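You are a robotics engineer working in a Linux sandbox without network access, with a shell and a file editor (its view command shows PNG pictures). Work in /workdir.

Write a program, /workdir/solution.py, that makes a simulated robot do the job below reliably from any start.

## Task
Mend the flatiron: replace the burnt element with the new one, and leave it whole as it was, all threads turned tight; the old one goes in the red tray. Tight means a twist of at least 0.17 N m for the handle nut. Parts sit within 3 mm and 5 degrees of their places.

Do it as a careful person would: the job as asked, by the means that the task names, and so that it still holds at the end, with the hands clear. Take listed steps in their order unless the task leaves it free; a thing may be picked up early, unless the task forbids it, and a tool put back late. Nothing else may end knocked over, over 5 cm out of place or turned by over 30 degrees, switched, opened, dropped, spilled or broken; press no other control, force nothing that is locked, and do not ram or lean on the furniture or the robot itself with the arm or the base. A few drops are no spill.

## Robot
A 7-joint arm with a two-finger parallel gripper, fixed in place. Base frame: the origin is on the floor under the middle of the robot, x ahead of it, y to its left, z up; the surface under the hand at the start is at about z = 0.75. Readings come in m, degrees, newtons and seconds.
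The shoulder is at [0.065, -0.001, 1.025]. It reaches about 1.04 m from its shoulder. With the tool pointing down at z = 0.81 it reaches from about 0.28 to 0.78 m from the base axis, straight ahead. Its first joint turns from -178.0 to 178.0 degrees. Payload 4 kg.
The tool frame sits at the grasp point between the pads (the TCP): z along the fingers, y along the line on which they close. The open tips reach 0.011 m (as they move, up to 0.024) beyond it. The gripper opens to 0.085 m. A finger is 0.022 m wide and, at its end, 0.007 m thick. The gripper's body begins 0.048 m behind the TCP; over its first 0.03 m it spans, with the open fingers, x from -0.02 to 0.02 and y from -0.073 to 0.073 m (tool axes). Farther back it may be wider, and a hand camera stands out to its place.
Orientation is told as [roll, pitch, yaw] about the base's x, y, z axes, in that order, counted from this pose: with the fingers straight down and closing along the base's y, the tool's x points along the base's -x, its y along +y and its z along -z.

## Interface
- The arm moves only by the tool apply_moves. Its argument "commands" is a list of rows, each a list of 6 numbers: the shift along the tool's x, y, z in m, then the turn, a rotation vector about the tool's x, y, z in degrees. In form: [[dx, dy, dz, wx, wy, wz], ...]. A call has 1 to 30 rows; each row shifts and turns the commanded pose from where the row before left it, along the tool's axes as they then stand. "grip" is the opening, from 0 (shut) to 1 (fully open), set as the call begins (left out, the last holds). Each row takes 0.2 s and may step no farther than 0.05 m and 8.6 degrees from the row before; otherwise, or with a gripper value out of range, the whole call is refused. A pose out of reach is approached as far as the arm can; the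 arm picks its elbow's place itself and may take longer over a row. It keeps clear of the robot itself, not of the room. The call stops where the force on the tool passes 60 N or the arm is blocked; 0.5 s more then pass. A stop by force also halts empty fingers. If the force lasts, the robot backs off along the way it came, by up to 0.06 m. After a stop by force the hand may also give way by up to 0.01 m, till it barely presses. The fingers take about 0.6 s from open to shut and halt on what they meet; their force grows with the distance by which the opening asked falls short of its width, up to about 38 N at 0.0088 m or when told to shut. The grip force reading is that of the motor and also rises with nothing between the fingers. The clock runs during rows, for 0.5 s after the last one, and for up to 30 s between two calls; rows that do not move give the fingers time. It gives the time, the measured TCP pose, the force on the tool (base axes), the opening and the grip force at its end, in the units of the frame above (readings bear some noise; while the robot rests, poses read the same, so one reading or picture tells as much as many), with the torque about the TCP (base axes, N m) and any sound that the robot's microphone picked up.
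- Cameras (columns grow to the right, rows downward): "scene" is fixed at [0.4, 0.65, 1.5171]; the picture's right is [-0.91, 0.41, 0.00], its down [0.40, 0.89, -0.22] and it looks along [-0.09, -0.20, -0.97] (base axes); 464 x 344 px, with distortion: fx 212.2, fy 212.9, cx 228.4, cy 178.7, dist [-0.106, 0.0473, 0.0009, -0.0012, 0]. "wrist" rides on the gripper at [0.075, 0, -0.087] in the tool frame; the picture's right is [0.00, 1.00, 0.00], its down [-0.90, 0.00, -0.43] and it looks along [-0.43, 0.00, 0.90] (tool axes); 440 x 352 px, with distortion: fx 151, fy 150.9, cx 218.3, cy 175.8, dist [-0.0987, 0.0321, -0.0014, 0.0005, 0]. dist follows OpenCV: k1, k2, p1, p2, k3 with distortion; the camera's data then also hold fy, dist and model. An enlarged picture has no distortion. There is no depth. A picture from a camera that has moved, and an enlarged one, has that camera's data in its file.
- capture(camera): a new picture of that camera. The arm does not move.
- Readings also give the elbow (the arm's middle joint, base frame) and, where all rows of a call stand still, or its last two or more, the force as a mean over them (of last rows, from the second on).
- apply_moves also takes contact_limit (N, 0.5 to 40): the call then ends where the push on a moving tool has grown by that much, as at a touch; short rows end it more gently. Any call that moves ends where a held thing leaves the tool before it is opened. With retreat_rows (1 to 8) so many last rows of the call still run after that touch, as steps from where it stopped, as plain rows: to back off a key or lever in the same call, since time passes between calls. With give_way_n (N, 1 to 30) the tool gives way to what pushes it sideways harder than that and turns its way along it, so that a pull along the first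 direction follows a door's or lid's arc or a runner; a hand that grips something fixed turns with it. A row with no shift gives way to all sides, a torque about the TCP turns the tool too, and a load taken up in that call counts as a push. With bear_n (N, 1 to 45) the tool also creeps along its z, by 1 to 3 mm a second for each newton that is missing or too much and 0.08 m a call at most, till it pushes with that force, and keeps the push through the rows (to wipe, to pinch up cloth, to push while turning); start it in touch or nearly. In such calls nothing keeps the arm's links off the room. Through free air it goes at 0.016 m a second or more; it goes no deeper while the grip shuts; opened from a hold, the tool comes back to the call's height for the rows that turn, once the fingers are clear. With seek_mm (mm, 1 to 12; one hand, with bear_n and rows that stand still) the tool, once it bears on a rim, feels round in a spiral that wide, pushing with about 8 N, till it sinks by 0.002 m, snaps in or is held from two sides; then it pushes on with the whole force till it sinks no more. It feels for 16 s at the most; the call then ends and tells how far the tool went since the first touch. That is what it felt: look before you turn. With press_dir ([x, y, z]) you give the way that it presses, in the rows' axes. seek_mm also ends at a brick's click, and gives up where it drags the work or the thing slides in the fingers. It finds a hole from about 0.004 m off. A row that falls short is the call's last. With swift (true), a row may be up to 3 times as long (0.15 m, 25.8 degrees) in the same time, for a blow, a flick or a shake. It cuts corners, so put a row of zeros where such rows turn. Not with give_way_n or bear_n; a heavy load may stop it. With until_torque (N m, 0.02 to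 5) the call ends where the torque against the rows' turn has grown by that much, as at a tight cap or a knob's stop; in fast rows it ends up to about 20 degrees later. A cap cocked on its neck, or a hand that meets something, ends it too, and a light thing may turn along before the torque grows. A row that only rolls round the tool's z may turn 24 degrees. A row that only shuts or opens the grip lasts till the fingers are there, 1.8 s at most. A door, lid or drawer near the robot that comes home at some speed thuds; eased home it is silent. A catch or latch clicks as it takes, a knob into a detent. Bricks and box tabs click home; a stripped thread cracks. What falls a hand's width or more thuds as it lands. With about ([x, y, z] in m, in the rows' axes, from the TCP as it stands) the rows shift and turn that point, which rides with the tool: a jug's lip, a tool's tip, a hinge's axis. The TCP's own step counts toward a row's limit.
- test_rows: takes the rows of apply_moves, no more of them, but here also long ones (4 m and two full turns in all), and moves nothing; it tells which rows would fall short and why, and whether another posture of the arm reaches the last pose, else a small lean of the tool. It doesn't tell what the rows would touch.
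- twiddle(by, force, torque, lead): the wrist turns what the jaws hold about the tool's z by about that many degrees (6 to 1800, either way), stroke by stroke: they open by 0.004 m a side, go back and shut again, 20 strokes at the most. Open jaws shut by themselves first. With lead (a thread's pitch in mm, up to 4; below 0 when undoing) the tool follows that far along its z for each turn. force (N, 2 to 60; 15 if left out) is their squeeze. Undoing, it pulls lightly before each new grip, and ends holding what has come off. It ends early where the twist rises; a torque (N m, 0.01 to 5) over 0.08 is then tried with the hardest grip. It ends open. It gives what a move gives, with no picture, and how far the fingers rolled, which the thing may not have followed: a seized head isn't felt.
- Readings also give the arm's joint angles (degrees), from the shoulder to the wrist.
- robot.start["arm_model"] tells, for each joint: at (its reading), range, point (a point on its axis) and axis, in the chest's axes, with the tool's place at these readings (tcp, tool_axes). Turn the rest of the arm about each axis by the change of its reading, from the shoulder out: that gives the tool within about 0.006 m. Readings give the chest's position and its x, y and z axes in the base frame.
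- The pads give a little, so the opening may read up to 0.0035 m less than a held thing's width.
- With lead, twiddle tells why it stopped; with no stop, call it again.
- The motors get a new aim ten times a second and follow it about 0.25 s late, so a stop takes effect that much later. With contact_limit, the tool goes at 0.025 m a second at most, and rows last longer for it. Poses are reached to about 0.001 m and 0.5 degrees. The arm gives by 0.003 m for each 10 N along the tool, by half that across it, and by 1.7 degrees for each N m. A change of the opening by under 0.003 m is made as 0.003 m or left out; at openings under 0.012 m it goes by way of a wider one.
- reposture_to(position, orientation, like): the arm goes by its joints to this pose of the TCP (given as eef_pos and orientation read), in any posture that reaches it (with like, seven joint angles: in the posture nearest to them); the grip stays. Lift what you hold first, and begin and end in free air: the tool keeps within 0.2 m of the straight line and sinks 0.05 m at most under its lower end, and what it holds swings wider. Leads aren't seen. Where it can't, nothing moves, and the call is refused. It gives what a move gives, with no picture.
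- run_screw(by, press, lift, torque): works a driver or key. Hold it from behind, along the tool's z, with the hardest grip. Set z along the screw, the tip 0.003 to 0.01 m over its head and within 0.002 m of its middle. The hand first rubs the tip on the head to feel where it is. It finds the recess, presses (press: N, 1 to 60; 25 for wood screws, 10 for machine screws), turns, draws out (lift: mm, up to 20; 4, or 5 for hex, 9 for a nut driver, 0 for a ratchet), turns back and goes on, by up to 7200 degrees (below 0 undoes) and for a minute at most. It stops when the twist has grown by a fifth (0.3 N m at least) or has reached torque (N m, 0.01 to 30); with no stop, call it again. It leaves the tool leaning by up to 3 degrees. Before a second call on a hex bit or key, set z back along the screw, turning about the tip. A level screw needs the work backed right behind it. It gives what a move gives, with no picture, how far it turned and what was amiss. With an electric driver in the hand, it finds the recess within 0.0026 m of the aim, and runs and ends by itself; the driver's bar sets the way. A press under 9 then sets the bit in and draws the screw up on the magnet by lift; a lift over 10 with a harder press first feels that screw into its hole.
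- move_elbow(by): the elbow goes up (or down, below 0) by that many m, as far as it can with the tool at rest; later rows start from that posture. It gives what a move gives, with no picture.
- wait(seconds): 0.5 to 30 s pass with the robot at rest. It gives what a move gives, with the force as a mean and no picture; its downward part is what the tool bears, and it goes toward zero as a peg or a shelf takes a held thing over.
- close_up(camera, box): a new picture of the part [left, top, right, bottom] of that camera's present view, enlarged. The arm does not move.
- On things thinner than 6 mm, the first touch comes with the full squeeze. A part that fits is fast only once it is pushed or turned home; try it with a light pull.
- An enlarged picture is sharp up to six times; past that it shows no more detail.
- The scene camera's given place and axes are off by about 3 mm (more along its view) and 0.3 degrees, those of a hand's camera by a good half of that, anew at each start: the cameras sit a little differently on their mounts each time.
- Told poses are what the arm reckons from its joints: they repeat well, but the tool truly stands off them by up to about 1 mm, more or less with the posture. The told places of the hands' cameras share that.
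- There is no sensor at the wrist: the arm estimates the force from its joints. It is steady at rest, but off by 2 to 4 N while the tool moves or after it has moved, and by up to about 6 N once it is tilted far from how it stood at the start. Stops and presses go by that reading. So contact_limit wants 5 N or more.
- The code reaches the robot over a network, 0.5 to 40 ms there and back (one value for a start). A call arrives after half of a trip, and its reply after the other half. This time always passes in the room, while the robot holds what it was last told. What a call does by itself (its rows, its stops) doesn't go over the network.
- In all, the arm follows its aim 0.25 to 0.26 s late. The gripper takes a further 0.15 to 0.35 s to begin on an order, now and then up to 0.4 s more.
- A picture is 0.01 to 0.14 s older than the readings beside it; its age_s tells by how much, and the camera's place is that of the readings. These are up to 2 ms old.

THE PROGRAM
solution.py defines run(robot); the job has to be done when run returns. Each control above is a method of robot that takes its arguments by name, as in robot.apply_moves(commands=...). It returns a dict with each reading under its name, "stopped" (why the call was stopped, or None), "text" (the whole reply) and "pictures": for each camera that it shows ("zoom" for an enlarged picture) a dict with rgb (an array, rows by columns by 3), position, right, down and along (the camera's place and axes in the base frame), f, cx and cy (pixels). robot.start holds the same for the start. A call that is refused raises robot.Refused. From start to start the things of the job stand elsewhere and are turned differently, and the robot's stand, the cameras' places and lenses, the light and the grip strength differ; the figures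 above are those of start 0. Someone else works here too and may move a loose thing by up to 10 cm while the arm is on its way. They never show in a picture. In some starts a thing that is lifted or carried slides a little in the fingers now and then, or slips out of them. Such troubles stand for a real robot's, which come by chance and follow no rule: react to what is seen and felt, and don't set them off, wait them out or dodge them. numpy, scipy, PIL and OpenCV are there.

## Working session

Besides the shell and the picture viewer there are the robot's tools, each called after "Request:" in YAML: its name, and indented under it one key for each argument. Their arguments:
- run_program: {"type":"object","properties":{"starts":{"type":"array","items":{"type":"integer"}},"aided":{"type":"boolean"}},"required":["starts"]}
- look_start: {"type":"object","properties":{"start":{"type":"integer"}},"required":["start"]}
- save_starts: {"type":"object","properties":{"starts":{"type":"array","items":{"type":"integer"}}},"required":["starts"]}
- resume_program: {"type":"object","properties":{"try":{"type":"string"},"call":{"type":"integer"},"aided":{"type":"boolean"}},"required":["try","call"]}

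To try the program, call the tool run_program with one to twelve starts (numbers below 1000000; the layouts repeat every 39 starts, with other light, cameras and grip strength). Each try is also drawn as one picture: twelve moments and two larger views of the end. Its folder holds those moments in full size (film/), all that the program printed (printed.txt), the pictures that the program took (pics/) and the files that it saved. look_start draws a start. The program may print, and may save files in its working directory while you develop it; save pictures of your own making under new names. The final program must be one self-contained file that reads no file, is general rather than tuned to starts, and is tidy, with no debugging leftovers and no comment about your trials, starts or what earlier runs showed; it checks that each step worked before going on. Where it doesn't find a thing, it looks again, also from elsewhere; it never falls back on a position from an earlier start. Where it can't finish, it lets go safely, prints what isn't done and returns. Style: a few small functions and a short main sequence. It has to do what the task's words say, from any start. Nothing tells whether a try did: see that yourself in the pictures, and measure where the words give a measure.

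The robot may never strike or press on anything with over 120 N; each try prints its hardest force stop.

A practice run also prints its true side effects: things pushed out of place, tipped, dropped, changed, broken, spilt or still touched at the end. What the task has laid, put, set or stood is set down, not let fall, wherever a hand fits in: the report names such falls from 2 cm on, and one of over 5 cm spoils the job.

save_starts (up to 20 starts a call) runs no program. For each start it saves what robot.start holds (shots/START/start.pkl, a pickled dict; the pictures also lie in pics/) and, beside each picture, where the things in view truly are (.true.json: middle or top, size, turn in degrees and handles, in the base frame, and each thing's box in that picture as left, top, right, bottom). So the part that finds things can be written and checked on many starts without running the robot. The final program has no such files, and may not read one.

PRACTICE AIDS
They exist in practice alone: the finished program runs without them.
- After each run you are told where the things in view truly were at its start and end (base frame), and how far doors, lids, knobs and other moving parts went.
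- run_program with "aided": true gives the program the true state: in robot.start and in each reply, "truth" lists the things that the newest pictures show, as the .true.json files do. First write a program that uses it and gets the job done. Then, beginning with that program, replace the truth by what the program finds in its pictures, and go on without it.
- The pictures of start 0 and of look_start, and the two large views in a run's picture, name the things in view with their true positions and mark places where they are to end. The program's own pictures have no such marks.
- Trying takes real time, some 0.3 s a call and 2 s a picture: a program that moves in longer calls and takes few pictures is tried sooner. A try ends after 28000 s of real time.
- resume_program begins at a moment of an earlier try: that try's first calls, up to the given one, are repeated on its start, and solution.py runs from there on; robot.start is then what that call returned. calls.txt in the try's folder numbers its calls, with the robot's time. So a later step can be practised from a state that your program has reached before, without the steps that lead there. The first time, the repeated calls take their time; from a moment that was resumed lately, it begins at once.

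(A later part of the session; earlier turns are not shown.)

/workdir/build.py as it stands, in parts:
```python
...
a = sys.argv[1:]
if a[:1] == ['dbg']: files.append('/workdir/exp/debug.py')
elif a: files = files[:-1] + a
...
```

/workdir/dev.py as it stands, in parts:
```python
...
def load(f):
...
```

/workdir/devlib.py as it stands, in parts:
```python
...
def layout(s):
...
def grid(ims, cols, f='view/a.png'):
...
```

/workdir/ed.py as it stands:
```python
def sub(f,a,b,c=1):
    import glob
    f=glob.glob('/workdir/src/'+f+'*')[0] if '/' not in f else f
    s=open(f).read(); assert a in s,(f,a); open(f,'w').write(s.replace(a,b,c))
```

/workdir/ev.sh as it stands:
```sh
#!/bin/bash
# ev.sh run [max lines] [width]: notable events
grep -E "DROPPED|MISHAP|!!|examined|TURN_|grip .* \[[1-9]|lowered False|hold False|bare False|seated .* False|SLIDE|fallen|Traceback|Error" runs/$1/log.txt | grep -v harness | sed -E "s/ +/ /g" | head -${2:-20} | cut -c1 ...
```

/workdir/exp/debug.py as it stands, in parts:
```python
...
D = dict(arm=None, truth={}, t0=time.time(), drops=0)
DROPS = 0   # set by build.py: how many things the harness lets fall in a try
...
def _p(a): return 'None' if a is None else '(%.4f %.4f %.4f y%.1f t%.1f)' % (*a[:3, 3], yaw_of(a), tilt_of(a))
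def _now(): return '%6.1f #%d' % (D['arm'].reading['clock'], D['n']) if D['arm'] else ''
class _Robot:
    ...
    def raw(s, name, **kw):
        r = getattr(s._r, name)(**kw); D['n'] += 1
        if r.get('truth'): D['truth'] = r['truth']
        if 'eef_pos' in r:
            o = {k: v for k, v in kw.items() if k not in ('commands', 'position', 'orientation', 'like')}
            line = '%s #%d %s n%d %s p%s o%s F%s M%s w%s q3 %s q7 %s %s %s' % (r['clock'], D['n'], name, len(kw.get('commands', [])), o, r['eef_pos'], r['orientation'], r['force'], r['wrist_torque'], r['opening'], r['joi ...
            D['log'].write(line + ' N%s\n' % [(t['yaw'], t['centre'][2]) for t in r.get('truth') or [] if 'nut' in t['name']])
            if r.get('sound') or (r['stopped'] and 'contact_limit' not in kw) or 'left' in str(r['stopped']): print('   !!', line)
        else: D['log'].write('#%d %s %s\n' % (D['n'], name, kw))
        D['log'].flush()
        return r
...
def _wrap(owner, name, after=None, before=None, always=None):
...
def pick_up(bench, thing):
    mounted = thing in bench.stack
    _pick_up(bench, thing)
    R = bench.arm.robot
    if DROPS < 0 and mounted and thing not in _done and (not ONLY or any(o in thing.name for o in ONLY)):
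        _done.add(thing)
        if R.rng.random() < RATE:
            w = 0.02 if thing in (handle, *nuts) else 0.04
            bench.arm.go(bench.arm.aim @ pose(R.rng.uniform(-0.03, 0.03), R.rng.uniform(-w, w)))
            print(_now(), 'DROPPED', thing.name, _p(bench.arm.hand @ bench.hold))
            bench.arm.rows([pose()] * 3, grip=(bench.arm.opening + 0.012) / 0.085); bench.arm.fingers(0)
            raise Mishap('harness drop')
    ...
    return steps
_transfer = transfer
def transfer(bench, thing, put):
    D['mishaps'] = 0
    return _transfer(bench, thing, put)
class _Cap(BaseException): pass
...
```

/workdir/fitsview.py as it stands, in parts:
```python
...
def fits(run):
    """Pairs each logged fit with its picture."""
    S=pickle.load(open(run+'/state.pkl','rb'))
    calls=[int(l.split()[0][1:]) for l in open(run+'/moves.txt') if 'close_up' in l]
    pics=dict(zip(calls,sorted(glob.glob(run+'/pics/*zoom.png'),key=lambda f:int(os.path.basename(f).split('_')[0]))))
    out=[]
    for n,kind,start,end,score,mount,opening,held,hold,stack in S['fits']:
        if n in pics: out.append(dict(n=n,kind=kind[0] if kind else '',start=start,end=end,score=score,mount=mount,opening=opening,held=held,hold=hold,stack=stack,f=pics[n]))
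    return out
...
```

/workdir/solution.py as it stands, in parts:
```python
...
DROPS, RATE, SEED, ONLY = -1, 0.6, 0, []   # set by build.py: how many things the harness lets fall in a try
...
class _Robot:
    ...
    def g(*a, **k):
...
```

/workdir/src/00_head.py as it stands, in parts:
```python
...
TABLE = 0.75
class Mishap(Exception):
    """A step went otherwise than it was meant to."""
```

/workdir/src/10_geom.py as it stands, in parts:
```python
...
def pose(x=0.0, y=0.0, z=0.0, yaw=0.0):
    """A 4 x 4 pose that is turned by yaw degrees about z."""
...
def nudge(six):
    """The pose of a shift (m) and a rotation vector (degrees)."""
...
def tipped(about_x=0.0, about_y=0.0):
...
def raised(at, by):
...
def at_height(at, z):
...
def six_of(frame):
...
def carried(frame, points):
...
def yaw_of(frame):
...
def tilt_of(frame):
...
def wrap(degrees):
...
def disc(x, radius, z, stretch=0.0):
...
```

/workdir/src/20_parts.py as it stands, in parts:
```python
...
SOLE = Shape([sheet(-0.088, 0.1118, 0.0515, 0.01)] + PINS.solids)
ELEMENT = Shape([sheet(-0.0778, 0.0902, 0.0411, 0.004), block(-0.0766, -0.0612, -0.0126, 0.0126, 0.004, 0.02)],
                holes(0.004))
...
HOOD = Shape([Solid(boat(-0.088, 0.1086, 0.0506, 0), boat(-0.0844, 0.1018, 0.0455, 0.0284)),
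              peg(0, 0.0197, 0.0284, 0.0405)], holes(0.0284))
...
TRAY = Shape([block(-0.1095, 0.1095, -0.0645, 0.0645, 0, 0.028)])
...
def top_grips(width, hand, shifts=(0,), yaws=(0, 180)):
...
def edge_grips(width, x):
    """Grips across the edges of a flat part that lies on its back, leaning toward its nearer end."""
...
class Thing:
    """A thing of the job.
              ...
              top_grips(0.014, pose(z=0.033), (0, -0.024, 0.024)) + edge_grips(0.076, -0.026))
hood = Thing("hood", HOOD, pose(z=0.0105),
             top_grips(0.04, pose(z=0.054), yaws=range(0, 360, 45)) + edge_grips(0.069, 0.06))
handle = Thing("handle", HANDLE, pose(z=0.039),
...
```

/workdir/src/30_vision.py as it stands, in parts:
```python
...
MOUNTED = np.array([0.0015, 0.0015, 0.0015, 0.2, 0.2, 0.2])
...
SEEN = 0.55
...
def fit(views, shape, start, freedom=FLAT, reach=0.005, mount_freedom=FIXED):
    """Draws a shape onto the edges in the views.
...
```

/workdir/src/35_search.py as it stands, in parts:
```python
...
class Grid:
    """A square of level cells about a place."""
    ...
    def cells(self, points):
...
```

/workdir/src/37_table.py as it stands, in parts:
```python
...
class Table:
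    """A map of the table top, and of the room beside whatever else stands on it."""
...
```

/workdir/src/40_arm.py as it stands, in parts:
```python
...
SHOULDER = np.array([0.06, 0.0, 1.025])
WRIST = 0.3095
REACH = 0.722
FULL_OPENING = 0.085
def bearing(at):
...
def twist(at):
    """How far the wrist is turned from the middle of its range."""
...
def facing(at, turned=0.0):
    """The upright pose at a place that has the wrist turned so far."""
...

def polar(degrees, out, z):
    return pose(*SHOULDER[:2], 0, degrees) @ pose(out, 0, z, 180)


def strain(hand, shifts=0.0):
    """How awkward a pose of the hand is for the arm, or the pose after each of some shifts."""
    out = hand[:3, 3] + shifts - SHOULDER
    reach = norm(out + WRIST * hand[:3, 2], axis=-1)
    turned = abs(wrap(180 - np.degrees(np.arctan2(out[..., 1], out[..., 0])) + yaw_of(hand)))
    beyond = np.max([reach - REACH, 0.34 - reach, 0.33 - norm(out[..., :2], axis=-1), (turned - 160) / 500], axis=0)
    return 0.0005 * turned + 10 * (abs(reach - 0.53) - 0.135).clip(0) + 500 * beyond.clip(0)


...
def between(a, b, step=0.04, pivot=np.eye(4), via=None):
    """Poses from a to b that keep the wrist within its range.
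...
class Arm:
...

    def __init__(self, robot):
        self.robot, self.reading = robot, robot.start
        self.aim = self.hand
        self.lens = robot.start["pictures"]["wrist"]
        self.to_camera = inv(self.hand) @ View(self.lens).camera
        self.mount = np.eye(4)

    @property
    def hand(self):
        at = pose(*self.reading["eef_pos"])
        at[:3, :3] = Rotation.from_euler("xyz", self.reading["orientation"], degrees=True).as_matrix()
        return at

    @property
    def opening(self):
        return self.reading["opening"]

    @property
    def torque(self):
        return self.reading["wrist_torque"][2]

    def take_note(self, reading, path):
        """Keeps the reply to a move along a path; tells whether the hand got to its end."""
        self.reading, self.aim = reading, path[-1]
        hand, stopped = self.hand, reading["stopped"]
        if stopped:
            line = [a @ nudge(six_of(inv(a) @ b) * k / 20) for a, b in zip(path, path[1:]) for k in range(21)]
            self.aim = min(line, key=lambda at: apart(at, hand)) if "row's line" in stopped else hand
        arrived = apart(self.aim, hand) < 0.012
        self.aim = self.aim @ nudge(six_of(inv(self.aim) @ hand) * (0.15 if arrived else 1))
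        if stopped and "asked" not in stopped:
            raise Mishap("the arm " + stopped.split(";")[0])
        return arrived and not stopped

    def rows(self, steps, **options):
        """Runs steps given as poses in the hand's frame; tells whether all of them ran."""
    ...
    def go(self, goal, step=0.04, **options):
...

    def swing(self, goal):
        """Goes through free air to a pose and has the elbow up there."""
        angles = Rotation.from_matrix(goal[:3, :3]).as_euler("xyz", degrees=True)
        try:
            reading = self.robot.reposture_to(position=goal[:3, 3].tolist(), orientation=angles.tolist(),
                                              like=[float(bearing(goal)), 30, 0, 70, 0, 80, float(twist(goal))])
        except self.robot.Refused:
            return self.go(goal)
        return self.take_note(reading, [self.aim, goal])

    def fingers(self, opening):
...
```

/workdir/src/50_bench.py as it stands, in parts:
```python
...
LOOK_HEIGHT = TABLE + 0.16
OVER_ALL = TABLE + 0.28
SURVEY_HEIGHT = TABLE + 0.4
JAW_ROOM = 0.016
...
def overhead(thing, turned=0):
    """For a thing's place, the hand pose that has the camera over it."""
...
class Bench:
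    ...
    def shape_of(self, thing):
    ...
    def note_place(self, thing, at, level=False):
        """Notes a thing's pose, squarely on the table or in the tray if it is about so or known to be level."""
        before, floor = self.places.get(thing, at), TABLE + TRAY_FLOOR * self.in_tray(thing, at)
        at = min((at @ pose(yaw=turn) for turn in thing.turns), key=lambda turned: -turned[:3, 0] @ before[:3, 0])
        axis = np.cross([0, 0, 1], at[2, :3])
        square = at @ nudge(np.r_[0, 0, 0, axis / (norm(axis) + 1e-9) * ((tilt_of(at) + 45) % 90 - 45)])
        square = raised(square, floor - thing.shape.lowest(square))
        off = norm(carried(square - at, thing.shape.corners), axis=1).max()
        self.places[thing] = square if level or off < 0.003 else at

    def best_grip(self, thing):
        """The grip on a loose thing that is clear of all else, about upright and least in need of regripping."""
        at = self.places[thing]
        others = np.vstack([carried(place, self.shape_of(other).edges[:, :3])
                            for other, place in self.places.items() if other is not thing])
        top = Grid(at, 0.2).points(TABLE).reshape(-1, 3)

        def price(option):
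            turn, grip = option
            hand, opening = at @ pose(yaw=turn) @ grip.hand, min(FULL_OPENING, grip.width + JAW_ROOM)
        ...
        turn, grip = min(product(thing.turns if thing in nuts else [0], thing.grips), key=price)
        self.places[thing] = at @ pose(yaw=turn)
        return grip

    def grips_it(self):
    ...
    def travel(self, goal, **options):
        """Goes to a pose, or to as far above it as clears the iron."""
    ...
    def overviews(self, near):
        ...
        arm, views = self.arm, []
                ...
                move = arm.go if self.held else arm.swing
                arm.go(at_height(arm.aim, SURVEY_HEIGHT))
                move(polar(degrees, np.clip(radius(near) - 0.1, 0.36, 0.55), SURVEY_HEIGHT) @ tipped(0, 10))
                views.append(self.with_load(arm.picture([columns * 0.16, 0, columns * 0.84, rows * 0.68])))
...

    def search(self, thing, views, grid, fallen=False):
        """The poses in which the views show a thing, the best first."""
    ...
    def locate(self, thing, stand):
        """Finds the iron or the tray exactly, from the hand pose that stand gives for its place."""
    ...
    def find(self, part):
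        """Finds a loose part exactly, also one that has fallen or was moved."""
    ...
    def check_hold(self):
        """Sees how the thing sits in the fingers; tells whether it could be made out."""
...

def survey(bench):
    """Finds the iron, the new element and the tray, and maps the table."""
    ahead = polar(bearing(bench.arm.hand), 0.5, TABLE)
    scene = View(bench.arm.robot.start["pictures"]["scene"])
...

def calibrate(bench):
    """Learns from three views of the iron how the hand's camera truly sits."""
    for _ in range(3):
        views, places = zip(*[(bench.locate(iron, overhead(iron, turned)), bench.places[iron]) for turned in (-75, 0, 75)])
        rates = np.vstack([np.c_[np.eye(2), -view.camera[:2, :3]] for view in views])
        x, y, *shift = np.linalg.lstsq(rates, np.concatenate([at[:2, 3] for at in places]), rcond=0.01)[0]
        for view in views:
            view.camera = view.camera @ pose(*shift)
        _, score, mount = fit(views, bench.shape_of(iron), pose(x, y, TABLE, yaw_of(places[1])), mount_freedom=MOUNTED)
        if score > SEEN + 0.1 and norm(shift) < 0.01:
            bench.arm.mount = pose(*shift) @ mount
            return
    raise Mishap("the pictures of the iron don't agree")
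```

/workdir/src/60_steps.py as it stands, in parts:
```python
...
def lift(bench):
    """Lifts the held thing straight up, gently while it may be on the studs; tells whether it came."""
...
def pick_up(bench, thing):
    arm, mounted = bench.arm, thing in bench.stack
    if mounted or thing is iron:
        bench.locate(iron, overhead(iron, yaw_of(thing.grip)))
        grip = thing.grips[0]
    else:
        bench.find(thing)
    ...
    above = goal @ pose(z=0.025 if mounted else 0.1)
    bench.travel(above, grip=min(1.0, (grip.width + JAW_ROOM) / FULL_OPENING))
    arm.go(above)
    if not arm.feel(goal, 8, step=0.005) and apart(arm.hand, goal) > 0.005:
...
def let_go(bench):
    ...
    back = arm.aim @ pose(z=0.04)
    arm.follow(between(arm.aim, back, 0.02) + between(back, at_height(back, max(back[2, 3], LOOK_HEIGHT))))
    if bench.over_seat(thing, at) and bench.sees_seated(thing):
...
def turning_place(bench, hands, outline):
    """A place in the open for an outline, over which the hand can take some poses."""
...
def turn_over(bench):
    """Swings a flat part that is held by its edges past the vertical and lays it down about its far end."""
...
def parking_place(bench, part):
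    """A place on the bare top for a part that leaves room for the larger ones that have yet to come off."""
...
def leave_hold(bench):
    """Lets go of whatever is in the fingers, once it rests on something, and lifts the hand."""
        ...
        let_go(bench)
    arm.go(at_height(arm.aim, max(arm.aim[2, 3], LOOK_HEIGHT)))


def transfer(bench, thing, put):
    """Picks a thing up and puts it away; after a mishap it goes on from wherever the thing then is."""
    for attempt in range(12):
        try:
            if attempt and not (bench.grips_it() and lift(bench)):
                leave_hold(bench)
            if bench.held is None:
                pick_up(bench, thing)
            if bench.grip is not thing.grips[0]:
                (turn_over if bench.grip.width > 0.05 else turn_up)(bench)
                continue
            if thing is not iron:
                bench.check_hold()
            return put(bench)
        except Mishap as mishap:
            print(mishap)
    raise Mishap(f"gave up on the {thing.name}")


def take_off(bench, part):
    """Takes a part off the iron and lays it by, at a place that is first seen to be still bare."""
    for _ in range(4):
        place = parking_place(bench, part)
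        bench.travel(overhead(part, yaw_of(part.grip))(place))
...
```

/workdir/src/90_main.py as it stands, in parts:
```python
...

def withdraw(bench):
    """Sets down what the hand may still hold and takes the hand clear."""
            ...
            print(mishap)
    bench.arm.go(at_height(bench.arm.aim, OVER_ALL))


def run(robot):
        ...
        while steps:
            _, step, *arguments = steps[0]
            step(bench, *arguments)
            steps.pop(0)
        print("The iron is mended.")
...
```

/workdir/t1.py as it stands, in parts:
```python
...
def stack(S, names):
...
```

```bash
cd /workdir && cp -r src src_old3 && python3 - <<'E'
from ed import sub
sub('20','''    top_grips(0.04, pose(z=0.054), yaws=range(0, 360, 45)) + edge_grips(0.069, 0.06))'''.replace('    top','             top',1) if False else '''hood = Thing("hood", HOOD, pose(z=0.0105),
             top_grips(0.04, pose(z=0.054), yaws=range(0, 360, 45)) + edge_grips(0.069, 0.06))''',
'''hood = Thing("hood", HOOD, pose(z=0.0105), top_grips(0.04, pose(z=0.054), yaws=range(0, 360, 45)))''')
sub('40','''WRIST = 0.3095
''','''UPPER_ARM, FOREARM, WRIST = 0.42, 0.314, 0.3095
''')
sub('40','''    """How awkward a pose of the hand is for the arm, or the pose after each of some shifts."""
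    out = hand[:3, 3] + shifts - SHOULDER
    reach = norm(out + WRIST * hand[:3, 2], axis=-1)
    turned = abs(wrap(180 - np.degrees(np.arctan2(out[..., 1], out[..., 0])) + yaw_of(hand)))
    beyond = np.max([reach - REACH, 0.34 - reach, 0.33 - norm(out[..., :2], axis=-1), (turned - 160) / 500], axis=0)
    return 0.0005 * turned + 10 * (abs(reach - 0.53) - 0.135).clip(0) + 500 * beyond.clip(0)
''','''    """How awkward a pose of the hand is with the elbow up, or the pose after each of some shifts."""
    out = hand[:3, 3] + shifts - SHOULDER
    wrist = out + WRIST * hand[:3, 2]
    reach, heading = norm(wrist, axis=-1), np.arctan2(wrist[..., 1], wrist[..., 0])
    slope = np.arcsin(wrist[..., 2] / reach) - np.arccos(
        np.clip((reach ** 2 + FOREARM ** 2 - UPPER_ARM ** 2) / (2 * reach * FOREARM), -1, 1))
    forearm = np.stack([np.cos(slope) * np.cos(heading), np.cos(slope) * np.sin(heading), np.sin(slope)], -1)
    hinge = np.cross(forearm, hand[:3, 2])
    bent = hinge[..., 0] * np.sin(heading) - hinge[..., 1] * np.cos(heading)
    turned = np.maximum(abs(np.degrees(np.arctan2(hinge @ hand[:3, 0], hinge @ hand[:3, 1]))),
                        abs(wrap(180 - np.degrees(np.arctan2(out[..., 1], out[..., 0])) + yaw_of(hand))))
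    beyond = np.max([reach - REACH, 0.34 - reach, 0.33 - norm(out[..., :2], axis=-1), (turned - 160) / 500,
                     (0.1 - bent) / 10, (forearm @ hand[:3, 2] - 0.3) / 10], axis=0)
    return 0.0005 * turned + 10 * (abs(reach - 0.53) - 0.135).clip(0) + 500 * beyond.clip(0)
''')
sub('40','''def polar(''','''def upright(at):
    return facing(at, twist(at))


def polar(''')
sub('40','''    def take_note(''','''    @property
    def contorted(self):
        return abs(wrap(self.reading["joint angles"][6] - twist(self.hand))) > 90

    def take_note(''')
sub('40','''    def swing(self, goal):''','''    def rise(self, z):
        if self.aim[2, 3] < z - 0.005:
            self.go(at_height(self.aim, z))

    def swing(self, goal):''')
sub('50','''                arm.go(at_height(arm.aim, SURVEY_HEIGHT))
''','''                arm.rise(OVER_ALL)
''')
sub('50','''        square = at @ nudge(np.r_[0, 0, 0, axis / (norm(axis) + 1e-9) * ((tilt_of(at) + 45) % 90 - 45)])
''','''        turn = nudge(np.r_[0, 0, 0, axis / (norm(axis) + 1e-9) * ((tilt_of(at) + 45) % 90 - 45)])
        square = at @ turn if level else at @ thing.middle @ turn @ inv(thing.middle)
''')
sub('50','off < 0.003','off < 0.005')
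sub('50','''        self.places[thing] = at @ pose(yaw=turn)
        return grip''','''        if tilt_of(at @ pose(yaw=turn) @ grip.hand) > 70:
            raise Mishap(f"the {thing.name} lies so that it can't be gripped")
        self.places[thing] = at @ pose(yaw=turn)
        return grip''')
sub('50','''    for _ in range(3):
        views, places = zip(*[(bench.locate(iron, overhead(iron, turned)), bench.places[iron]) for turned in (-75, 0, 75)])
        rates = np.vstack([np.c_[np.eye(2), -view.camera[:2, :3]] for view in views])
        x, y, *shift = np.linalg.lstsq(rates, np.concatenate([at[:2, 3] for at in places]), rcond=0.01)[0]
        for view in views:
            view.camera = view.camera @ pose(*shift)
        _, score, mount = fit(views, bench.shape_of(iron), pose(x, y, TABLE, yaw_of(places[1])), mount_freedom=MOUNTED)
        if score > SEEN + 0.1 and norm(shift) < 0.01:
            bench.arm.mount = pose(*shift) @ mount
            return
    raise Mishap("the pictures of the iron don't agree")
''','''    views, places = zip(*[(bench.locate(iron, overhead(iron, turned)), bench.places[iron]) for turned in (-75, 0, 75)])
    rates = np.vstack([np.c_[np.eye(2), -view.camera[:2, :3]] for view in views])
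    x, y, *shift = np.linalg.lstsq(rates, np.concatenate([at[:2, 3] for at in places]), rcond=0.01)[0]
    for view in views:
        view.camera = view.camera @ pose(*shift)
    _, score, mount = fit(views, bench.shape_of(iron), pose(x, y, TABLE, yaw_of(places[1])), mount_freedom=MOUNTED)
    if score < SEEN + 0.1 or norm(shift) > 0.01:
        raise Mishap("the pictures of the iron don't agree")
    bench.arm.mount = pose(*shift) @ mount
''')
sub('60','''    arm, mounted = bench.arm, thing in bench.stack
''','''    arm, mounted = bench.arm, thing in bench.stack
    if arm.contorted:
        arm.rise(OVER_ALL)
        arm.swing(polar(bearing(arm.aim), 0.5, SURVEY_HEIGHT))
''')
sub('60','''    bench.travel(above, grip=min(1.0, (grip.width + JAW_ROOM) / FULL_OPENING))
''','''    bench.travel(upright(above), grip=min(1.0, (grip.width + JAW_ROOM) / FULL_OPENING))
    if tilt_of(above) > 5:
        bench.travel(above)
''')
sub('60','''between(back, at_height(back, max(back[2, 3], LOOK_HEIGHT))))''','''between(back, at_height(upright(back), max(back[2, 3], LOOK_HEIGHT))))''')
sub('60','''    arm.go(at_height(arm.aim, max(arm.aim[2, 3], LOOK_HEIGHT)))
''','''    arm.rise(LOOK_HEIGHT)
''')
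sub('60','''    """Picks a thing up and puts it away; after a mishap it goes on from wherever the thing then is."""
    for attempt in range(12):
        try:
            if attempt and not (bench.grips_it() and lift(bench)):
                leave_hold(bench)
            if bench.held is None:
                pick_up(bench, thing)
            if bench.grip is not thing.grips[0]:
                (turn_over if bench.grip.width > 0.05 else turn_up)(bench)
                continue
            if thing is not iron:
                bench.check_hold()
            return put(bench)
        except Mishap as mishap:
            print(mishap)
    raise Mishap(f"gave up on the {thing.name}")
''','''    """Picks a thing up and puts it away, going on from wherever a mishap may have left it."""
    if not (bench.grips_it() and lift(bench)):
        leave_hold(bench)
    for _ in range(4):
        if bench.held is None:
            pick_up(bench, thing)
        if bench.grip is thing.grips[0]:
            if thing is not iron:
                bench.check_hold()
            return put(bench)
        (turn_over if bench.grip.width > 0.05 else turn_up)(bench)
    raise Mishap(f"can't get a proper grip on the {thing.name}")
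''')
sub('60','''    for _ in range(4):
        place = parking_place(bench, part)''','''    for _ in range(4 if part in bench.stack else 0):
        place = parking_place(bench, part)''')
sub('90','''def withdraw(''','''def persist(bench, step, *arguments):
    """Does a step, and takes it up again after each mishap."""
    for _ in range(10):
        try:
            return step(bench, *arguments)
        except Mishap as mishap:
            print(mishap)
    raise Mishap("too many mishaps in one step")


def withdraw(''')
sub('90','''    bench.arm.go(at_height(bench.arm.aim, OVER_ALL))
''','''    bench.arm.rise(OVER_ALL)
''')
sub('90','''        survey(bench)
        calibrate(bench)
''','''        persist(bench, survey)
        persist(bench, calibrate)
''')
sub('90','''            _, step, *arguments = steps[0]
            step(bench, *arguments)
''','''            persist(bench, *steps[0][1:])
''')
sub('exp/debug.py','''_transfer = transfer
def transfer(bench, thing, put):
    D['mishaps'] = 0
    return _transfer(bench, thing, put)''','''def _flip(bench, part):
    if part is handle:
        pick_up(bench, part); place = parking_place(bench, part)
        bench.travel(place @ part.grip); bench.arm.go(raised(place @ part.grip, .1) @ tipped(bench.arm.robot.rng.choice([-50, 50])))
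        print(_now(), 'DROPPED', part.name); bench.arm.fingers(0.04); bench.arm.fingers(0); raise Mishap('harness drop')
    bench.find(part); thick = 0.004 if part is fresh else 0.006
    bench.places[part] = raised(bench.places[part], thick) @ tipped(180)
    bench.find = lambda p: None
    try: pick_up(bench, part)
    finally: del bench.find
    turn_over(bench); print(_now(), 'FLIPPED', part.name)
def _cycle(bench, part):
    if not D.get('flipped'):
        D['flipped'] = 1; _flip(bench, part)
    transfer(bench, part, park); D['flipped'] = 0
_plan1 = plan
def plan(bench):
    steps = _plan1(bench)
    if DROPS == -2:
        parts = [p for p in (fresh, handle, plate) if any(o in p.name for o in ONLY)]
        last = 'take the pressure plate off' if plate in parts else 'take the handle off' if handle in parts else None
        steps = (steps[:[s[0] for s in steps].index(last) + 1] if last else []) + [('flip', _cycle, p) for p in parts * 2]
    return steps
_wrap(G, 'persist', before=lambda *a: D.update(mishaps=0))''')
sub('exp/debug.py','if DROPS < 0 and mounted','if DROPS == -1 and mounted')
sub('exp/debug.py',"q3 %s q7 %s %s %s' % (","q %s %s %s' % (")
sub('exp/debug.py',"r['joint angles'][2], r['joint angles'][6], ","[round(q) for q in r['joint angles']], ")
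E
python3 - <<'E'
from devlib import *
for r,lean,way in ((.35,0,0),(.45,0,0),(.69,0,0),(.5,60,0),(.5,60,90),(.5,60,180),(.42,60,135),(.55,60,90),(.6,30,0),(.5,30,0),(.5,30,180)):
    h=polar(40,r,.78)@pose(yaw=way)@tipped(0,lean)
    print(r,lean,way,'%.2f'%strain(h), round(twist(h)), strain(h,np.zeros((2,3))).round(2))
E
python3 build.py dbg -2 0 0 "new" && python3 -c "import solution"
```

```text
0.35 0 0 0.39 0 [0.39 0.39]
0.45 0 0 0.00 0 [0. 0.]
0.69 0 0 0.28 0 [0.28 0.28]
0.5 60 0 56.49 0 [56.49 56.49]
0.5 60 90 0.07 90 [0.07 0.07]
0.5 60 180 26.83 -180 [26.83 26.83]
0.42 60 135 0.08 135 [0.08 0.08]
0.55 60 90 0.07 90 [0.07 0.07]
0.6 30 0 20.09 0 [20.09 20.09]
0.5 30 0 20.58 0 [20.58 20.58]
0.5 30 180 20.09 -180 [20.09 20.09]
```

Request:
run_program:
  starts: [31,34,37,38]
  aided: true

```text
start 31: the program ran to its end; ended at 174 s after 71 calls; force stops 0; side effects: none; picture: runs/027_start31/film.png
truly, at the start (base frame, m): iron soleplate middle [0.465, 0.473, 0.799], turned -132.0 degrees; iron hood middle [0.465, 0.474, 0.782], turned -132.0 degrees; iron handle middle [0.472, 0.482, 0.814], turned -132.0 degrees; new element middle [0.255, 0.541, 0.76], turned 169.0 degrees; handle nut middle [0.503, 0.516, 0.846], turned -132.0 degrees; handle nut middle [0.441, 0.448, 0.846], turned -132.0 degrees; red tray top [0.598, 0.346, 0.754], turned 132.0 degrees
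truly, at the end (base frame, m): iron soleplate middle [0.465, 0.473, 0.799], turned -132.0 degrees; iron hood middle [0.465, 0.474, 0.782], turned -132.0 degrees; iron handle middle [0.472, 0.482, 0.814], turned -132.0 degrees; new element middle [0.233, 0.598, 0.76], turned 50.0 degrees; handle nut middle [0.503, 0.516, 0.846], turned -132.0 degrees; handle nut middle [0.441, 0.448, 0.846], turned -132.0 degrees; red tray top [0.598, 0.346, 0.754], turned 132.0 degrees; leaflet middle [0.149, 0.833, 0.874], turned -50.0 degrees; upturned basket middle [0.476, 0.823, 0.786], turned 150.0 degrees
  48.3 #19 MISHAP the fingers met something by the new element
 119.9 #48 MISHAP the fingers met something by the new element
The iron is mended.

start 34: the program ran to its end; ended at 182 s after 71 calls; force stops 0; side effects: none; picture: runs/027_start34/film.png
truly, at the start (base frame, m): iron soleplate middle [0.427, 0.454, 0.799], turned -107.0 degrees; iron hood middle [0.427, 0.455, 0.782], turned -107.0 degrees; iron handle middle [0.43, 0.465, 0.814], turned -107.0 degrees; new element middle [0.108, 0.541, 0.76], turned 170.0 degrees; handle nut middle [0.444, 0.509, 0.846], turned -107.0 degrees; handle nut middle [0.417, 0.421, 0.846], turned -107.0 degrees; red tray top [0.538, 0.243, 0.754], turned 100.0 degrees
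truly, at the end (base frame, m): iron soleplate middle [0.427, 0.454, 0.799], turned -107.0 degrees; iron hood middle [0.427, 0.455, 0.782], turned -107.0 degrees; iron handle middle [0.43, 0.465, 0.814], turned -107.0 degrees; new element middle [0.635, 0.418, 0.76], turned 20.0 degrees; handle nut middle [0.444, 0.509, 0.846], turned -107.0 degrees; handle nut middle [0.417, 0.421, 0.846], turned -107.0 degrees; red tray top [0.538, 0.243, 0.754], turned 100.0 degrees; red tray middle [0.538, 0.243, 0.764], turned -80.0 degrees; air filter middle [0.68, 0.72, 0.817], turned -117.0 degrees; jerrycan middle [0.827, 0.635, 0.815], turned -118.0 degrees; upturned basket middle [0.476, 0.752, 0.786], turned 150.0 degrees
  54.8 #19 MISHAP the fingers met something by the new element
 125.8 #48 MISHAP the fingers met something by the new element
The iron is mended.

start 37: the program ran to its end; ended at 187 s after 72 calls; force stops 0; side effects: none; picture: runs/027_start37/film.png
truly, at the start (base frame, m): iron soleplate middle [0.532, 0.409, 0.799], turned -87.0 degrees; iron hood middle [0.532, 0.41, 0.782], turned -87.0 degrees; iron handle middle [0.531, 0.42, 0.814], turned -87.0 degrees; new element middle [0.313, 0.492, 0.76], turned -49.0 degrees; handle nut middle [0.529, 0.466, 0.846], turned -87.0 degrees; handle nut middle [0.533, 0.374, 0.846], turned -87.0 degrees; red tray top [0.753, 0.285, 0.754], turned 136.0 degrees; leaflet middle [0.346, 0.728, 0.874], turned -45.0 degrees
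truly, at the end (base frame, m): iron soleplate middle [0.532, 0.409, 0.799], turned -87.0 degrees; iron hood middle [0.532, 0.41, 0.782], turned -87.0 degrees; iron handle middle [0.531, 0.42, 0.814], turned -87.0 degrees; new element middle [0.601, 0.297, 0.76], turned 60.0 degrees; handle nut middle [0.529, 0.466, 0.846], turned -87.0 degrees; handle nut middle [0.533, 0.374, 0.846], turned -87.0 degrees; red tray top [0.753, 0.285, 0.754], turned 136.0 degrees; red tray middle [0.753, 0.285, 0.764], turned -44.0 degrees
  59.7 #20 MISHAP the fingers met something by the new element
 130.3 #49 MISHAP the fingers met something by the new element
The iron is mended.

start 38: the program ran to its end; ended at 183 s after 74 calls; force stops 0; side effects: none; picture: runs/027_start38/film.png
truly, at the start (base frame, m): iron soleplate middle [0.385, 0.416, 0.799], turned -177.0 degrees; iron hood middle [0.385, 0.416, 0.782], turned -177.0 degrees; iron handle middle [0.396, 0.416, 0.814], turned -177.0 degrees; new element middle [0.218, 0.523, 0.76], turned 22.0 degrees; handle nut middle [0.442, 0.419, 0.846], turned -177.0 degrees; handle nut middle [0.35, 0.414, 0.846], turned -177.0 degrees; red tray top [0.537, 0.217, 0.754], turned 137.0 degrees; leaflet middle [0.021, 0.69, 0.874], turned -44.0 degrees
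truly, at the end (base frame, m): iron soleplate middle [0.385, 0.416, 0.799], turned -177.0 degrees; iron hood middle [0.385, 0.416, 0.782], turned -177.0 degrees; iron handle middle [0.396, 0.416, 0.814], turned -177.0 degrees; new element middle [0.425, 0.295, 0.76], turned 30.0 degrees; handle nut middle [0.442, 0.419, 0.846], turned -177.0 degrees; handle nut middle [0.35, 0.414, 0.846], turned -177.0 degrees; red tray top [0.537, 0.217, 0.754], turned 137.0 degrees; red tray middle [0.537, 0.217, 0.764], turned -43.0 degrees
  51.4 #19 MISHAP the fingers met something by the new element
 119.9 #48 MISHAP the fingers met something by the new element
The iron is mended.
```

```bash
cd /workdir; for s in 31 34 37; do grep -E " grip " runs/027_start$s/log.txt | head -1; grep -E " #(1[6-9]|20) " runs/027_start$s/moves.txt | sed -E 's/ N\[.*//' | cut -c1-230; done
```

```text
  35.9 #14   grip new element [2] hand (0.3281 0.5267 0.7564 y-10.5 t35.0) twist 106
41.1 #16 apply_moves n7 {} p[0.3847, 0.5163, 0.9091] o[-0.1, 34.7, -10.4] F[-1.1, -0.2, 1.2] M[0.06, -0.22, 0.05] w0.0852 q [35, 70, -44, 30, 9, 101, 111]  
42.0 #17 apply_moves n2 {} p[0.385, 0.5163, 0.8383] o[0.1, 35.3, -10.3] F[0.3, -0.4, 2.6] M[0.1, -0.16, 0.13] w0.0852 q [34, 74, -43, 35, 10, 94, 114]  
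46.9 #18 apply_moves n21 {'contact_limit': 8} p[0.3339, 0.5258, 0.7649] o[0.0, 35.2, -10.3] F[-1.3, -1.1, 1.9] M[0.14, -0.16, 0.05] w0.0852 q [34, 76, -43, 49, 10, 79, 113] stopped in row 21: the force on the tool changed by as mu
48.3 #19 apply_moves n3 {} p[0.384, 0.5164, 0.8387] o[0.1, 35.3, -10.3] F[-0.7, -1.5, 1.1] M[0.28, -0.04, -0.03] w0.0852 q [34, 74, -43, 36, 9, 93, 114]  
49.2 #20 apply_moves n2 {} p[0.3847, 0.5167, 0.9104] o[-0.2, 35.0, -10.6] F[-1.1, 1.1, 1.5] M[-0.04, -0.21, 0.13] w0.0852 q [36, 70, -43, 30, 8, 102, 111]  
  38.7 #14   grip new element [3] hand (0.1829 0.5283 0.7564 y170.0 t35.0) twist -87
47.2 #16 apply_moves n7 {} p[0.2396, 0.5184, 0.91] o[0.0, -35.0, 170.3] F[1.1, -2.7, -0.1] M[0.39, 0.13, 0.0] w0.0853 q [45, 51, -19, 66, -18, 79, -63]  
48.1 #17 apply_moves n2 {} p[0.2398, 0.5186, 0.838] o[0.0, -35.1, 170.3] F[0.5, -3.2, 0.2] M[0.35, -0.07, -0.17] w0.0853 q [44, 57, -20, 69, -17, 71, -60]  
52.8 #18 apply_moves n20 {'contact_limit': 8} p[0.1881, 0.5271, 0.765] o[0.1, -35.0, 170.3] F[2.4, -3.0, 2.2] M[0.08, 0.21, -0.18] w0.0853 q [48, 61, -20, 76, -18, 59, -59] stopped in row 20: the force on the tool changed by as mu
54.8 #19 apply_moves n3 {} p[0.239, 0.5182, 0.8384] o[0.0, -35.0, 170.3] F[1.0, -2.7, 1.6] M[0.27, -0.1, -0.07] w0.0853 q [45, 56, -19, 69, -17, 71, -60]  
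55.9 #20 apply_moves n2 {} p[0.2382, 0.5183, 0.9102] o[-0.1, -34.9, 170.3] F[1.7, -2.1, -1.2] M[0.27, 0.27, -0.13] w0.0853 q [45, 51, -20, 66, -18, 79, -63]  
  43.8 #15   grip new element [3] hand (0.2627 0.5466 0.7564 y-48.4 t35.0) twist 62
50.6 #16 apply_moves n30 {'grip': 1.0} p[0.2237, 0.589, 0.9097] o[-0.1, 0.0, -48.4] F[3.8, 0.0, 1.3] M[-0.14, 0.53, 0.04] w0.0851 q [66, 49, -19, 58, 15, 75, 48]  
52.5 #17 apply_moves n7 {} p[0.2238, 0.5893, 0.9109] o[2.6, -33.1, -48.5] F[0.9, -0.4, -0.1] M[0.15, -0.05, 0.1] w0.0851 q [86, 70, -5, 21, 31, 111, 49]  
53.4 #18 apply_moves n2 {} p[0.2246, 0.5896, 0.8387] o[1.2, -34.2, -48.4] F[0.8, 0.0, 1.3] M[0.17, -0.02, 0.05] w0.0851 q [86, 75, -5, 23, 30, 106, 46]  
58.3 #19 apply_moves n21 {'contact_limit': 8} p[0.2585, 0.5505, 0.7652] o[0.2, -34.9, -48.2] F[2.6, -0.3, 1.7] M[0.01, 0.19, -0.05] w0.0851 q [82, 73, -5, 42, 30, 91, 41] stopped in row 21: the force on the tool changed by as much
59.7 #20 apply_moves n3 {} p[0.2238, 0.5897, 0.8382] o[1.2, -34.5, -48.6] F[1.6, -1.5, -0.6] M[0.05, -0.06, 0.04] w0.0851 q [86, 75, -5, 22, 30, 106, 46]  
```

```bash
cd /workdir && python3 - <<'E'
import re
s=open('exp/debug.py').read()
a=s.index('def _flip('); b=s.index('def _cycle(')
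s=s[:a]+'''def _flip(bench, part):
    arm = bench.arm
    if part is handle:
        pick_up(bench, part); hand = pose(z=0.1) @ tipped(arm.robot.rng.choice([-50, 50]))
    else:
        keep = part.grips; x, z, w = (-0.069, 0.014, 0.0255) if part is fresh else (-0.02, 0.016, 0.014)
        part.grips = [g for lean in (-38, 38) for g in top_grips(w, pose(x, 0, z) @ tipped(0, lean) @ pose(z=0.017))]
        try: pick_up(bench, part)
        finally: part.grips = keep
        lean = six_of(pose(yaw=-yaw_of(arm.aim)) @ arm.aim)[4]
        hand = pose(z=0.22) @ tipped(0, -np.sign(lean) * 80)
    place = turning_place(bench, [hand], disc(0, 0.07, 0) + (hand @ bench.hold @ part.middle)[:3, 3] * [1, 1, 0])
    arm.rise(TABLE + 0.25); bench.travel(place @ hand); arm.go(place @ hand)
    print(_now(), 'DROPPED', part.name, _p(arm.hand @ bench.hold)); arm.rows([pose()] * 3, grip=0.6); arm.fingers(0); raise Mishap('harness drop')
'''+s[b:]
open('exp/debug.py','w').write(s)
E
python3 build.py dbg -2 0 0 "new" && python3 -c "import solution"
```

```text
(no output)
```

Request:
run_program:
  starts: [31,34,37,38]
  aided: true

```text
start 31: the program ran to its end; ended at 362 s after 124 calls; force stops 0; side effects: none; picture: runs/028_start31/film.png
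truly, at the start (base frame, m): iron soleplate middle [0.465, 0.473, 0.799], turned -132.0 degrees; iron hood middle [0.465, 0.474, 0.782], turned -132.0 degrees; iron handle middle [0.472, 0.482, 0.814], turned -132.0 degrees; new element middle [0.255, 0.541, 0.76], turned 169.0 degrees; handle nut middle [0.503, 0.516, 0.846], turned -132.0 degrees; handle nut middle [0.441, 0.448, 0.846], turned -132.0 degrees; red tray top [0.598, 0.346, 0.754], turned 132.0 degrees
truly, at the end (base frame, m): iron soleplate middle [0.465, 0.473, 0.799], turned -132.0 degrees; iron hood middle [0.465, 0.474, 0.782], turned -132.0 degrees; iron handle middle [0.472, 0.482, 0.814], turned -132.0 degrees; new element middle [0.234, 0.598, 0.76], turned 50.0 degrees; handle nut middle [0.503, 0.516, 0.846], turned -132.0 degrees; handle nut middle [0.441, 0.448, 0.846], turned -132.0 degrees; red tray top [0.598, 0.346, 0.754], turned 132.0 degrees; leaflet middle [0.149, 0.833, 0.874], turned -50.0 degrees; upturned basket middle [0.476, 0.823, 0.786], turned 150.0 degrees
 278.4 #94 MISHAP the arm stopped in row 14: the held thing left the t
The iron is mended.

start 34: the program ran to its end; ended at 301 s after 114 calls; force stops 0; side effects: none; picture: runs/028_start34/film.png
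truly, at the start (base frame, m): iron soleplate middle [0.427, 0.454, 0.799], turned -107.0 degrees; iron hood middle [0.427, 0.455, 0.782], turned -107.0 degrees; iron handle middle [0.43, 0.465, 0.814], turned -107.0 degrees; new element middle [0.108, 0.541, 0.76], turned 170.0 degrees; handle nut middle [0.444, 0.509, 0.846], turned -107.0 degrees; handle nut middle [0.417, 0.421, 0.846], turned -107.0 degrees; red tray top [0.538, 0.243, 0.754], turned 100.0 degrees
truly, at the end (base frame, m): iron soleplate middle [0.427, 0.454, 0.799], turned -107.0 degrees; iron hood middle [0.427, 0.455, 0.782], turned -107.0 degrees; iron handle middle [0.43, 0.465, 0.814], turned -107.0 degrees; new element middle [0.312, 0.502, 0.76], turned 61.0 degrees; handle nut middle [0.444, 0.509, 0.846], turned -107.0 degrees; handle nut middle [0.417, 0.421, 0.846], turned -107.0 degrees; red tray top [0.538, 0.243, 0.754], turned 100.0 degrees; leaflet middle [0.153, 0.769, 0.874], turned -45.0 degrees; upturned basket middle [0.476, 0.752, 0.786], turned 150.0 degrees; red tray middle [0.538, 0.243, 0.764], turned -80.0 degrees
 152.3 #50 MISHAP the arm stopped in row 19: the held thing left the t
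 226.6 #84 MISHAP the arm was held up on its way
The iron is mended.

start 37: the program ran to its end; ended at 1404 s after 318 calls; force stops 0; side effects: ir element on the floor; picture: runs/028_start37/film.png
truly, at the start (base frame, m): iron soleplate middle [0.532, 0.409, 0.799], turned -87.0 degrees; iron hood middle [0.532, 0.41, 0.782], turned -87.0 degrees; iron handle middle [0.531, 0.42, 0.814], turned -87.0 degrees; new element middle [0.313, 0.492, 0.76], turned -49.0 degrees; handle nut middle [0.529, 0.466, 0.846], turned -87.0 degrees; handle nut middle [0.533, 0.374, 0.846], turned -87.0 degrees; red tray top [0.753, 0.285, 0.754], turned 136.0 degrees; leaflet middle [0.346, 0.728, 0.874], turned -45.0 degrees
truly, at the end (base frame, m): iron soleplate middle [0.532, 0.409, 0.799], turned -87.0 degrees; iron hood middle [0.532, 0.41, 0.782], turned -87.0 degrees; iron handle middle [0.531, 0.42, 0.814], turned -87.0 degrees; new element middle [0.641, 0.022, 0.01], turned -23.0 degrees; handle nut middle [0.529, 0.466, 0.846], turned -87.0 degrees; handle nut middle [0.533, 0.374, 0.846], turned -87.0 degrees; red tray top [0.753, 0.285, 0.754], turned 136.0 degrees; red tray middle [0.753, 0.285, 0.764], turned -44.0 degrees
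  59.1 #20 MISHAP the fingers missed the new element
 168.4 #61 MISHAP the arm stopped in row 3: the held thing left the to
 421.4 #119 MISHAP can't find the new element
 675.2 #169 MISHAP can't find the new element
Stopped by the harness on new element

start 38: the program ran to its end; ended at 1668 s after 388 calls; force stops 0; side effects: ir element on the floor; picture: runs/028_start38/film.png
truly, at the start (base frame, m): iron soleplate middle [0.385, 0.416, 0.799], turned -177.0 degrees; iron hood middle [0.385, 0.416, 0.782], turned -177.0 degrees; iron handle middle [0.396, 0.416, 0.814], turned -177.0 degrees; new element middle [0.218, 0.523, 0.76], turned 22.0 degrees; handle nut middle [0.442, 0.419, 0.846], turned -177.0 degrees; handle nut middle [0.35, 0.414, 0.846], turned -177.0 degrees; red tray top [0.537, 0.217, 0.754], turned 137.0 degrees; leaflet middle [0.021, 0.69, 0.874], turned -44.0 degrees
truly, at the end (base frame, m): iron soleplate middle [0.385, 0.416, 0.799], turned -177.0 degrees; iron hood middle [0.385, 0.416, 0.782], turned -177.0 degrees; iron handle middle [0.396, 0.416, 0.814], turned -177.0 degrees; handle nut middle [0.442, 0.419, 0.846], turned -177.0 degrees; handle nut middle [0.35, 0.414, 0.846], turned -177.0 degrees; red tray top [0.537, 0.217, 0.754], turned 137.0 degrees; upturned basket middle [0.406, 0.752, 0.786], turned 150.0 degrees; air filter middle [0.609, 0.72, 0.817], turned -117.0 degrees; red tray middle [0.537, 0.217, 0.764], turned -43.0 degrees; jerrycan middle [0.756, 0.635, 0.815], turned -118.0 degrees
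 385.3 #99 MISHAP can't find the new element
 701.5 #167 MISHAP can't find the new element
1010.0 #235 MISHAP can't find the new element
1327.2 #303 MISHAP can't find the new element
Stopped by the harness on new element
```

```bash
cd /workdir; cat > evs.sh <<'E'
#!/bin/bash
# evs.sh run [n]: short event list
bash ev.sh $1 999 230 | sed -E "s/\[\(\[.*//" | grep -v " search \|seated" | cut -c1-${3:-130} | head -${2:-24}
E
for s in 31 34 37 38; do echo == $s; bash evs.sh 028_start$s 16; done
```

```text
== 31
 34.6 #14 grip new element [3] hand (0.3176 0.5284 0.7774 y-10.5 t38.0) twist 105
 59.6 #23 DROPPED new element (0.2910 0.5379 1.0333 y170.3 t117.8)
 95.1 #39 examined new element True (0.4503 0.5963 0.7500 y45.5 t0.0)
 173.5 #66 DROPPED new element (0.2737 0.5358 0.9125 y-9.5 t118.2)
 213.1 #82 examined new element True (0.1932 0.5455 0.7633 y-6.9 t173.5)
 213.1 #82 grip new element [3] hand (0.1250 0.5539 0.7735 y-6.3 t28.6) twist 90
 251.2 #88 TURN_OVER new element real 323
 !! 278.4 #94 apply_moves n15 {} p[0.2289, 0.5638, 0.778] o[-0.2, 3.2, -179.8] F[-1.6, 1.6, 10.7] M[-0.34, -0.12, 0.01] w0.0 q [69
 278.4 #94 MISHAP the arm stopped in row 14: the held thing left the tool
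 314.2 #108 examined new element True (0.2771 0.5625 0.7500 y1.1 t0.0)
== 34
 62.4 #23 DROPPED new element (0.2784 0.4680 0.9125 y-19.6 t118.1)
 100.9 #39 examined new element True (0.2030 0.4936 0.7626 y-19.6 t174.4)
 100.9 #39 grip new element [3] hand (0.1381 0.5167 0.7716 y-19.0 t29.5) twist 80
 133.9 #45 TURN_OVER new element real 171
 !! 152.3 #50 apply_moves n30 {} p[0.1972, 0.4961, 0.8733] o[0.0, 43.7, -20.1] F[0.2, -0.6, 0.0] M[-0.02, 0.13, -0.14] w0.0676 q [
 152.3 #50 MISHAP the arm stopped in row 19: the held thing left the tool
 165.3 #59 examined new element True (0.2083 0.4619 0.7500 y-173.9 t0.0)
 212.3 #76 grip new element [3] hand (0.2800 0.4457 0.7774 y-119.8 t38.0) twist -4
 226.6 #84 MISHAP the arm was held up on its way
 227.5 #85 TURN_UP new element real 289
 250.2 #96 examined new element True (0.3599 0.4285 0.8072 y-20.3 t46.5)
== 37
 59.1 #20 MISHAP the fingers missed the new element
 101.0 #36 examined new element True (0.3004 0.5677 0.7500 y-50.5 t0.0)
 154.1 #54 grip new element [3] hand (0.5669 0.2417 0.7774 y-119.8 t38.0) twist 35
 !! 168.4 #61 apply_moves n3 {} p[0.568, 0.2424, 0.9897] o[6.0, -29.9, -119.5] F[2.2, -2.1, -1.4] M[0.1, 0.18, -0.25] w0.0 q [42, 
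 168.4 #61 MISHAP the arm stopped in row 3: the held thing left the tool
 177.3 #69 examined new element False (0.5971 0.2969 0.9708 y64.2 t9.5)
 236.0 #81 examined new element False (0.5971 0.2969 0.9708 y64.2 t9.5)
 258.1 #87 examined new element False (0.5971 0.2969 0.9708 y64.2 t9.5)
 281.9 #93 examined new element False (0.5971 0.2969 0.9708 y64.2 t9.5)
 332.9 #103 examined new element False (0.5971 0.2969 0.9708 y64.2 t9.5)
 356.0 #109 examined new element False (0.5971 0.2969 0.9708 y64.2 t9.5)
 421.4 #119 examined new element False (0.5971 0.2969 0.9708 y64.2 t9.5)
 421.4 #119 MISHAP can't find the new element
 441.9 #125 examined new element False (0.5971 0.2969 0.9708 y64.2 t9.5)
 505.4 #137 examined new element False (0.5971 0.2969 0.9708 y64.2 t9.5)
 528.5 #143 examined new element False (0.5971 0.2969 0.9708 y64.2 t9.5)
== 38
 90.8 #33 DROPPED new element (0.2085 0.4462 0.9125 y10.2 t118.1)
 126.2 #49 examined new element False (0.2093 0.4455 0.9118 y10.2 t118.0)
 184.5 #61 examined new element False (0.2093 0.4455 0.9118 y10.2 t118.0)
 208.8 #67 examined new element False (0.2093 0.4455 0.9118 y10.2 t118.0)
 269.4 #77 examined new element False (0.2093 0.4455 0.9118 y10.2 t118.0)
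 296.2 #83 examined new element False (0.2093 0.4455 0.9118 y10.2 t118.0)
 359.9 #93 examined new element False (0.2093 0.4455 0.9118 y10.2 t118.0)
 385.3 #99 examined new element False (0.2093 0.4455 0.9118 y10.2 t118.0)
 385.3 #99 MISHAP can't find the new element
 431.1 #111 examined new element False (0.2093 0.4455 0.9118 y10.2 t118.0)
 493.5 #123 examined new element False (0.2093 0.4455 0.9118 y10.2 t118.0)
 515.1 #129 examined new element False (0.2093 0.4455 0.9118 y10.2 t118.0)
 535.1 #135 examined new element False (0.2093 0.4455 0.9118 y10.2 t118.0)
 591.7 #145 examined new element False (0.2093 0.4455 0.9118 y10.2 t118.0)
 619.3 #151 examined new element False (0.2093 0.4455 0.9118 y10.2 t118.0)
 679.2 #161 examined new element False (0.2093 0.4455 0.9118 y10.2 t118.0)
```

```bash
cd /workdir && cat > t30.py <<'E'
from fitsview import *
import re
ims=[]
for run in sys.argv[1:]:
    S=pickle.load(open(run+'/state.pkl','rb'))
    if not S['table']: continue
    tb=Table.__new__(Table); vars(tb).update(S['table']); g=Grid.__new__(Grid); vars(g).update(tb.grid); tb.grid=g
    im=np.zeros((*g.shape,3),np.uint8); im[tb.open]=60; im[tb.top]=140
    im=cv2.resize(im,None,fx=2,fy=2,interpolation=cv2.INTER_NEAREST)
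    def px(p): return tuple(int(2*c) for c in g.cells(np.array(p))[::-1])
    L=layout(int(run.split('start')[1]))
    for k,sh in (('iron',SOLE),('element',ELEMENT),('tray',TRAY)):
        cv2.polylines(im,[np.int32([px(p) for p in carried(L[k],sh.outline)])],True,(255,255,255),1)
    last=None; held=False
    for l in open(run+'/moves.txt'):
        m=re.search(r' p\[(.*?)\].* w([\d.]+)',l)
        if not m: continue
        p=[float(x) for x in m[1].split(',')]
        if "'grip'" in l: held="'grip': 0.0}" in l and float(m[2])>0.005
        if held and last: cv2.line(im,px(last),px(p),(0,0,255),1); cv2.circle(im,px(p),2,(0,255,255),-1)
        last=p
    cv2.circle(im,px([0.06,0,0]),6,(0,255,0),-1)
    im=np.ascontiguousarray(im[100:540,80:560]); cv2.putText(im,run[5:],(5,15),0,.5,(255,255,255)); ims.append(im)
grid(ims,4)
E
python3 t30.py runs/025_start{4,7,9,10,11,14,15,17,19,23,25} runs/028_start38
```

```text
(no output)
```

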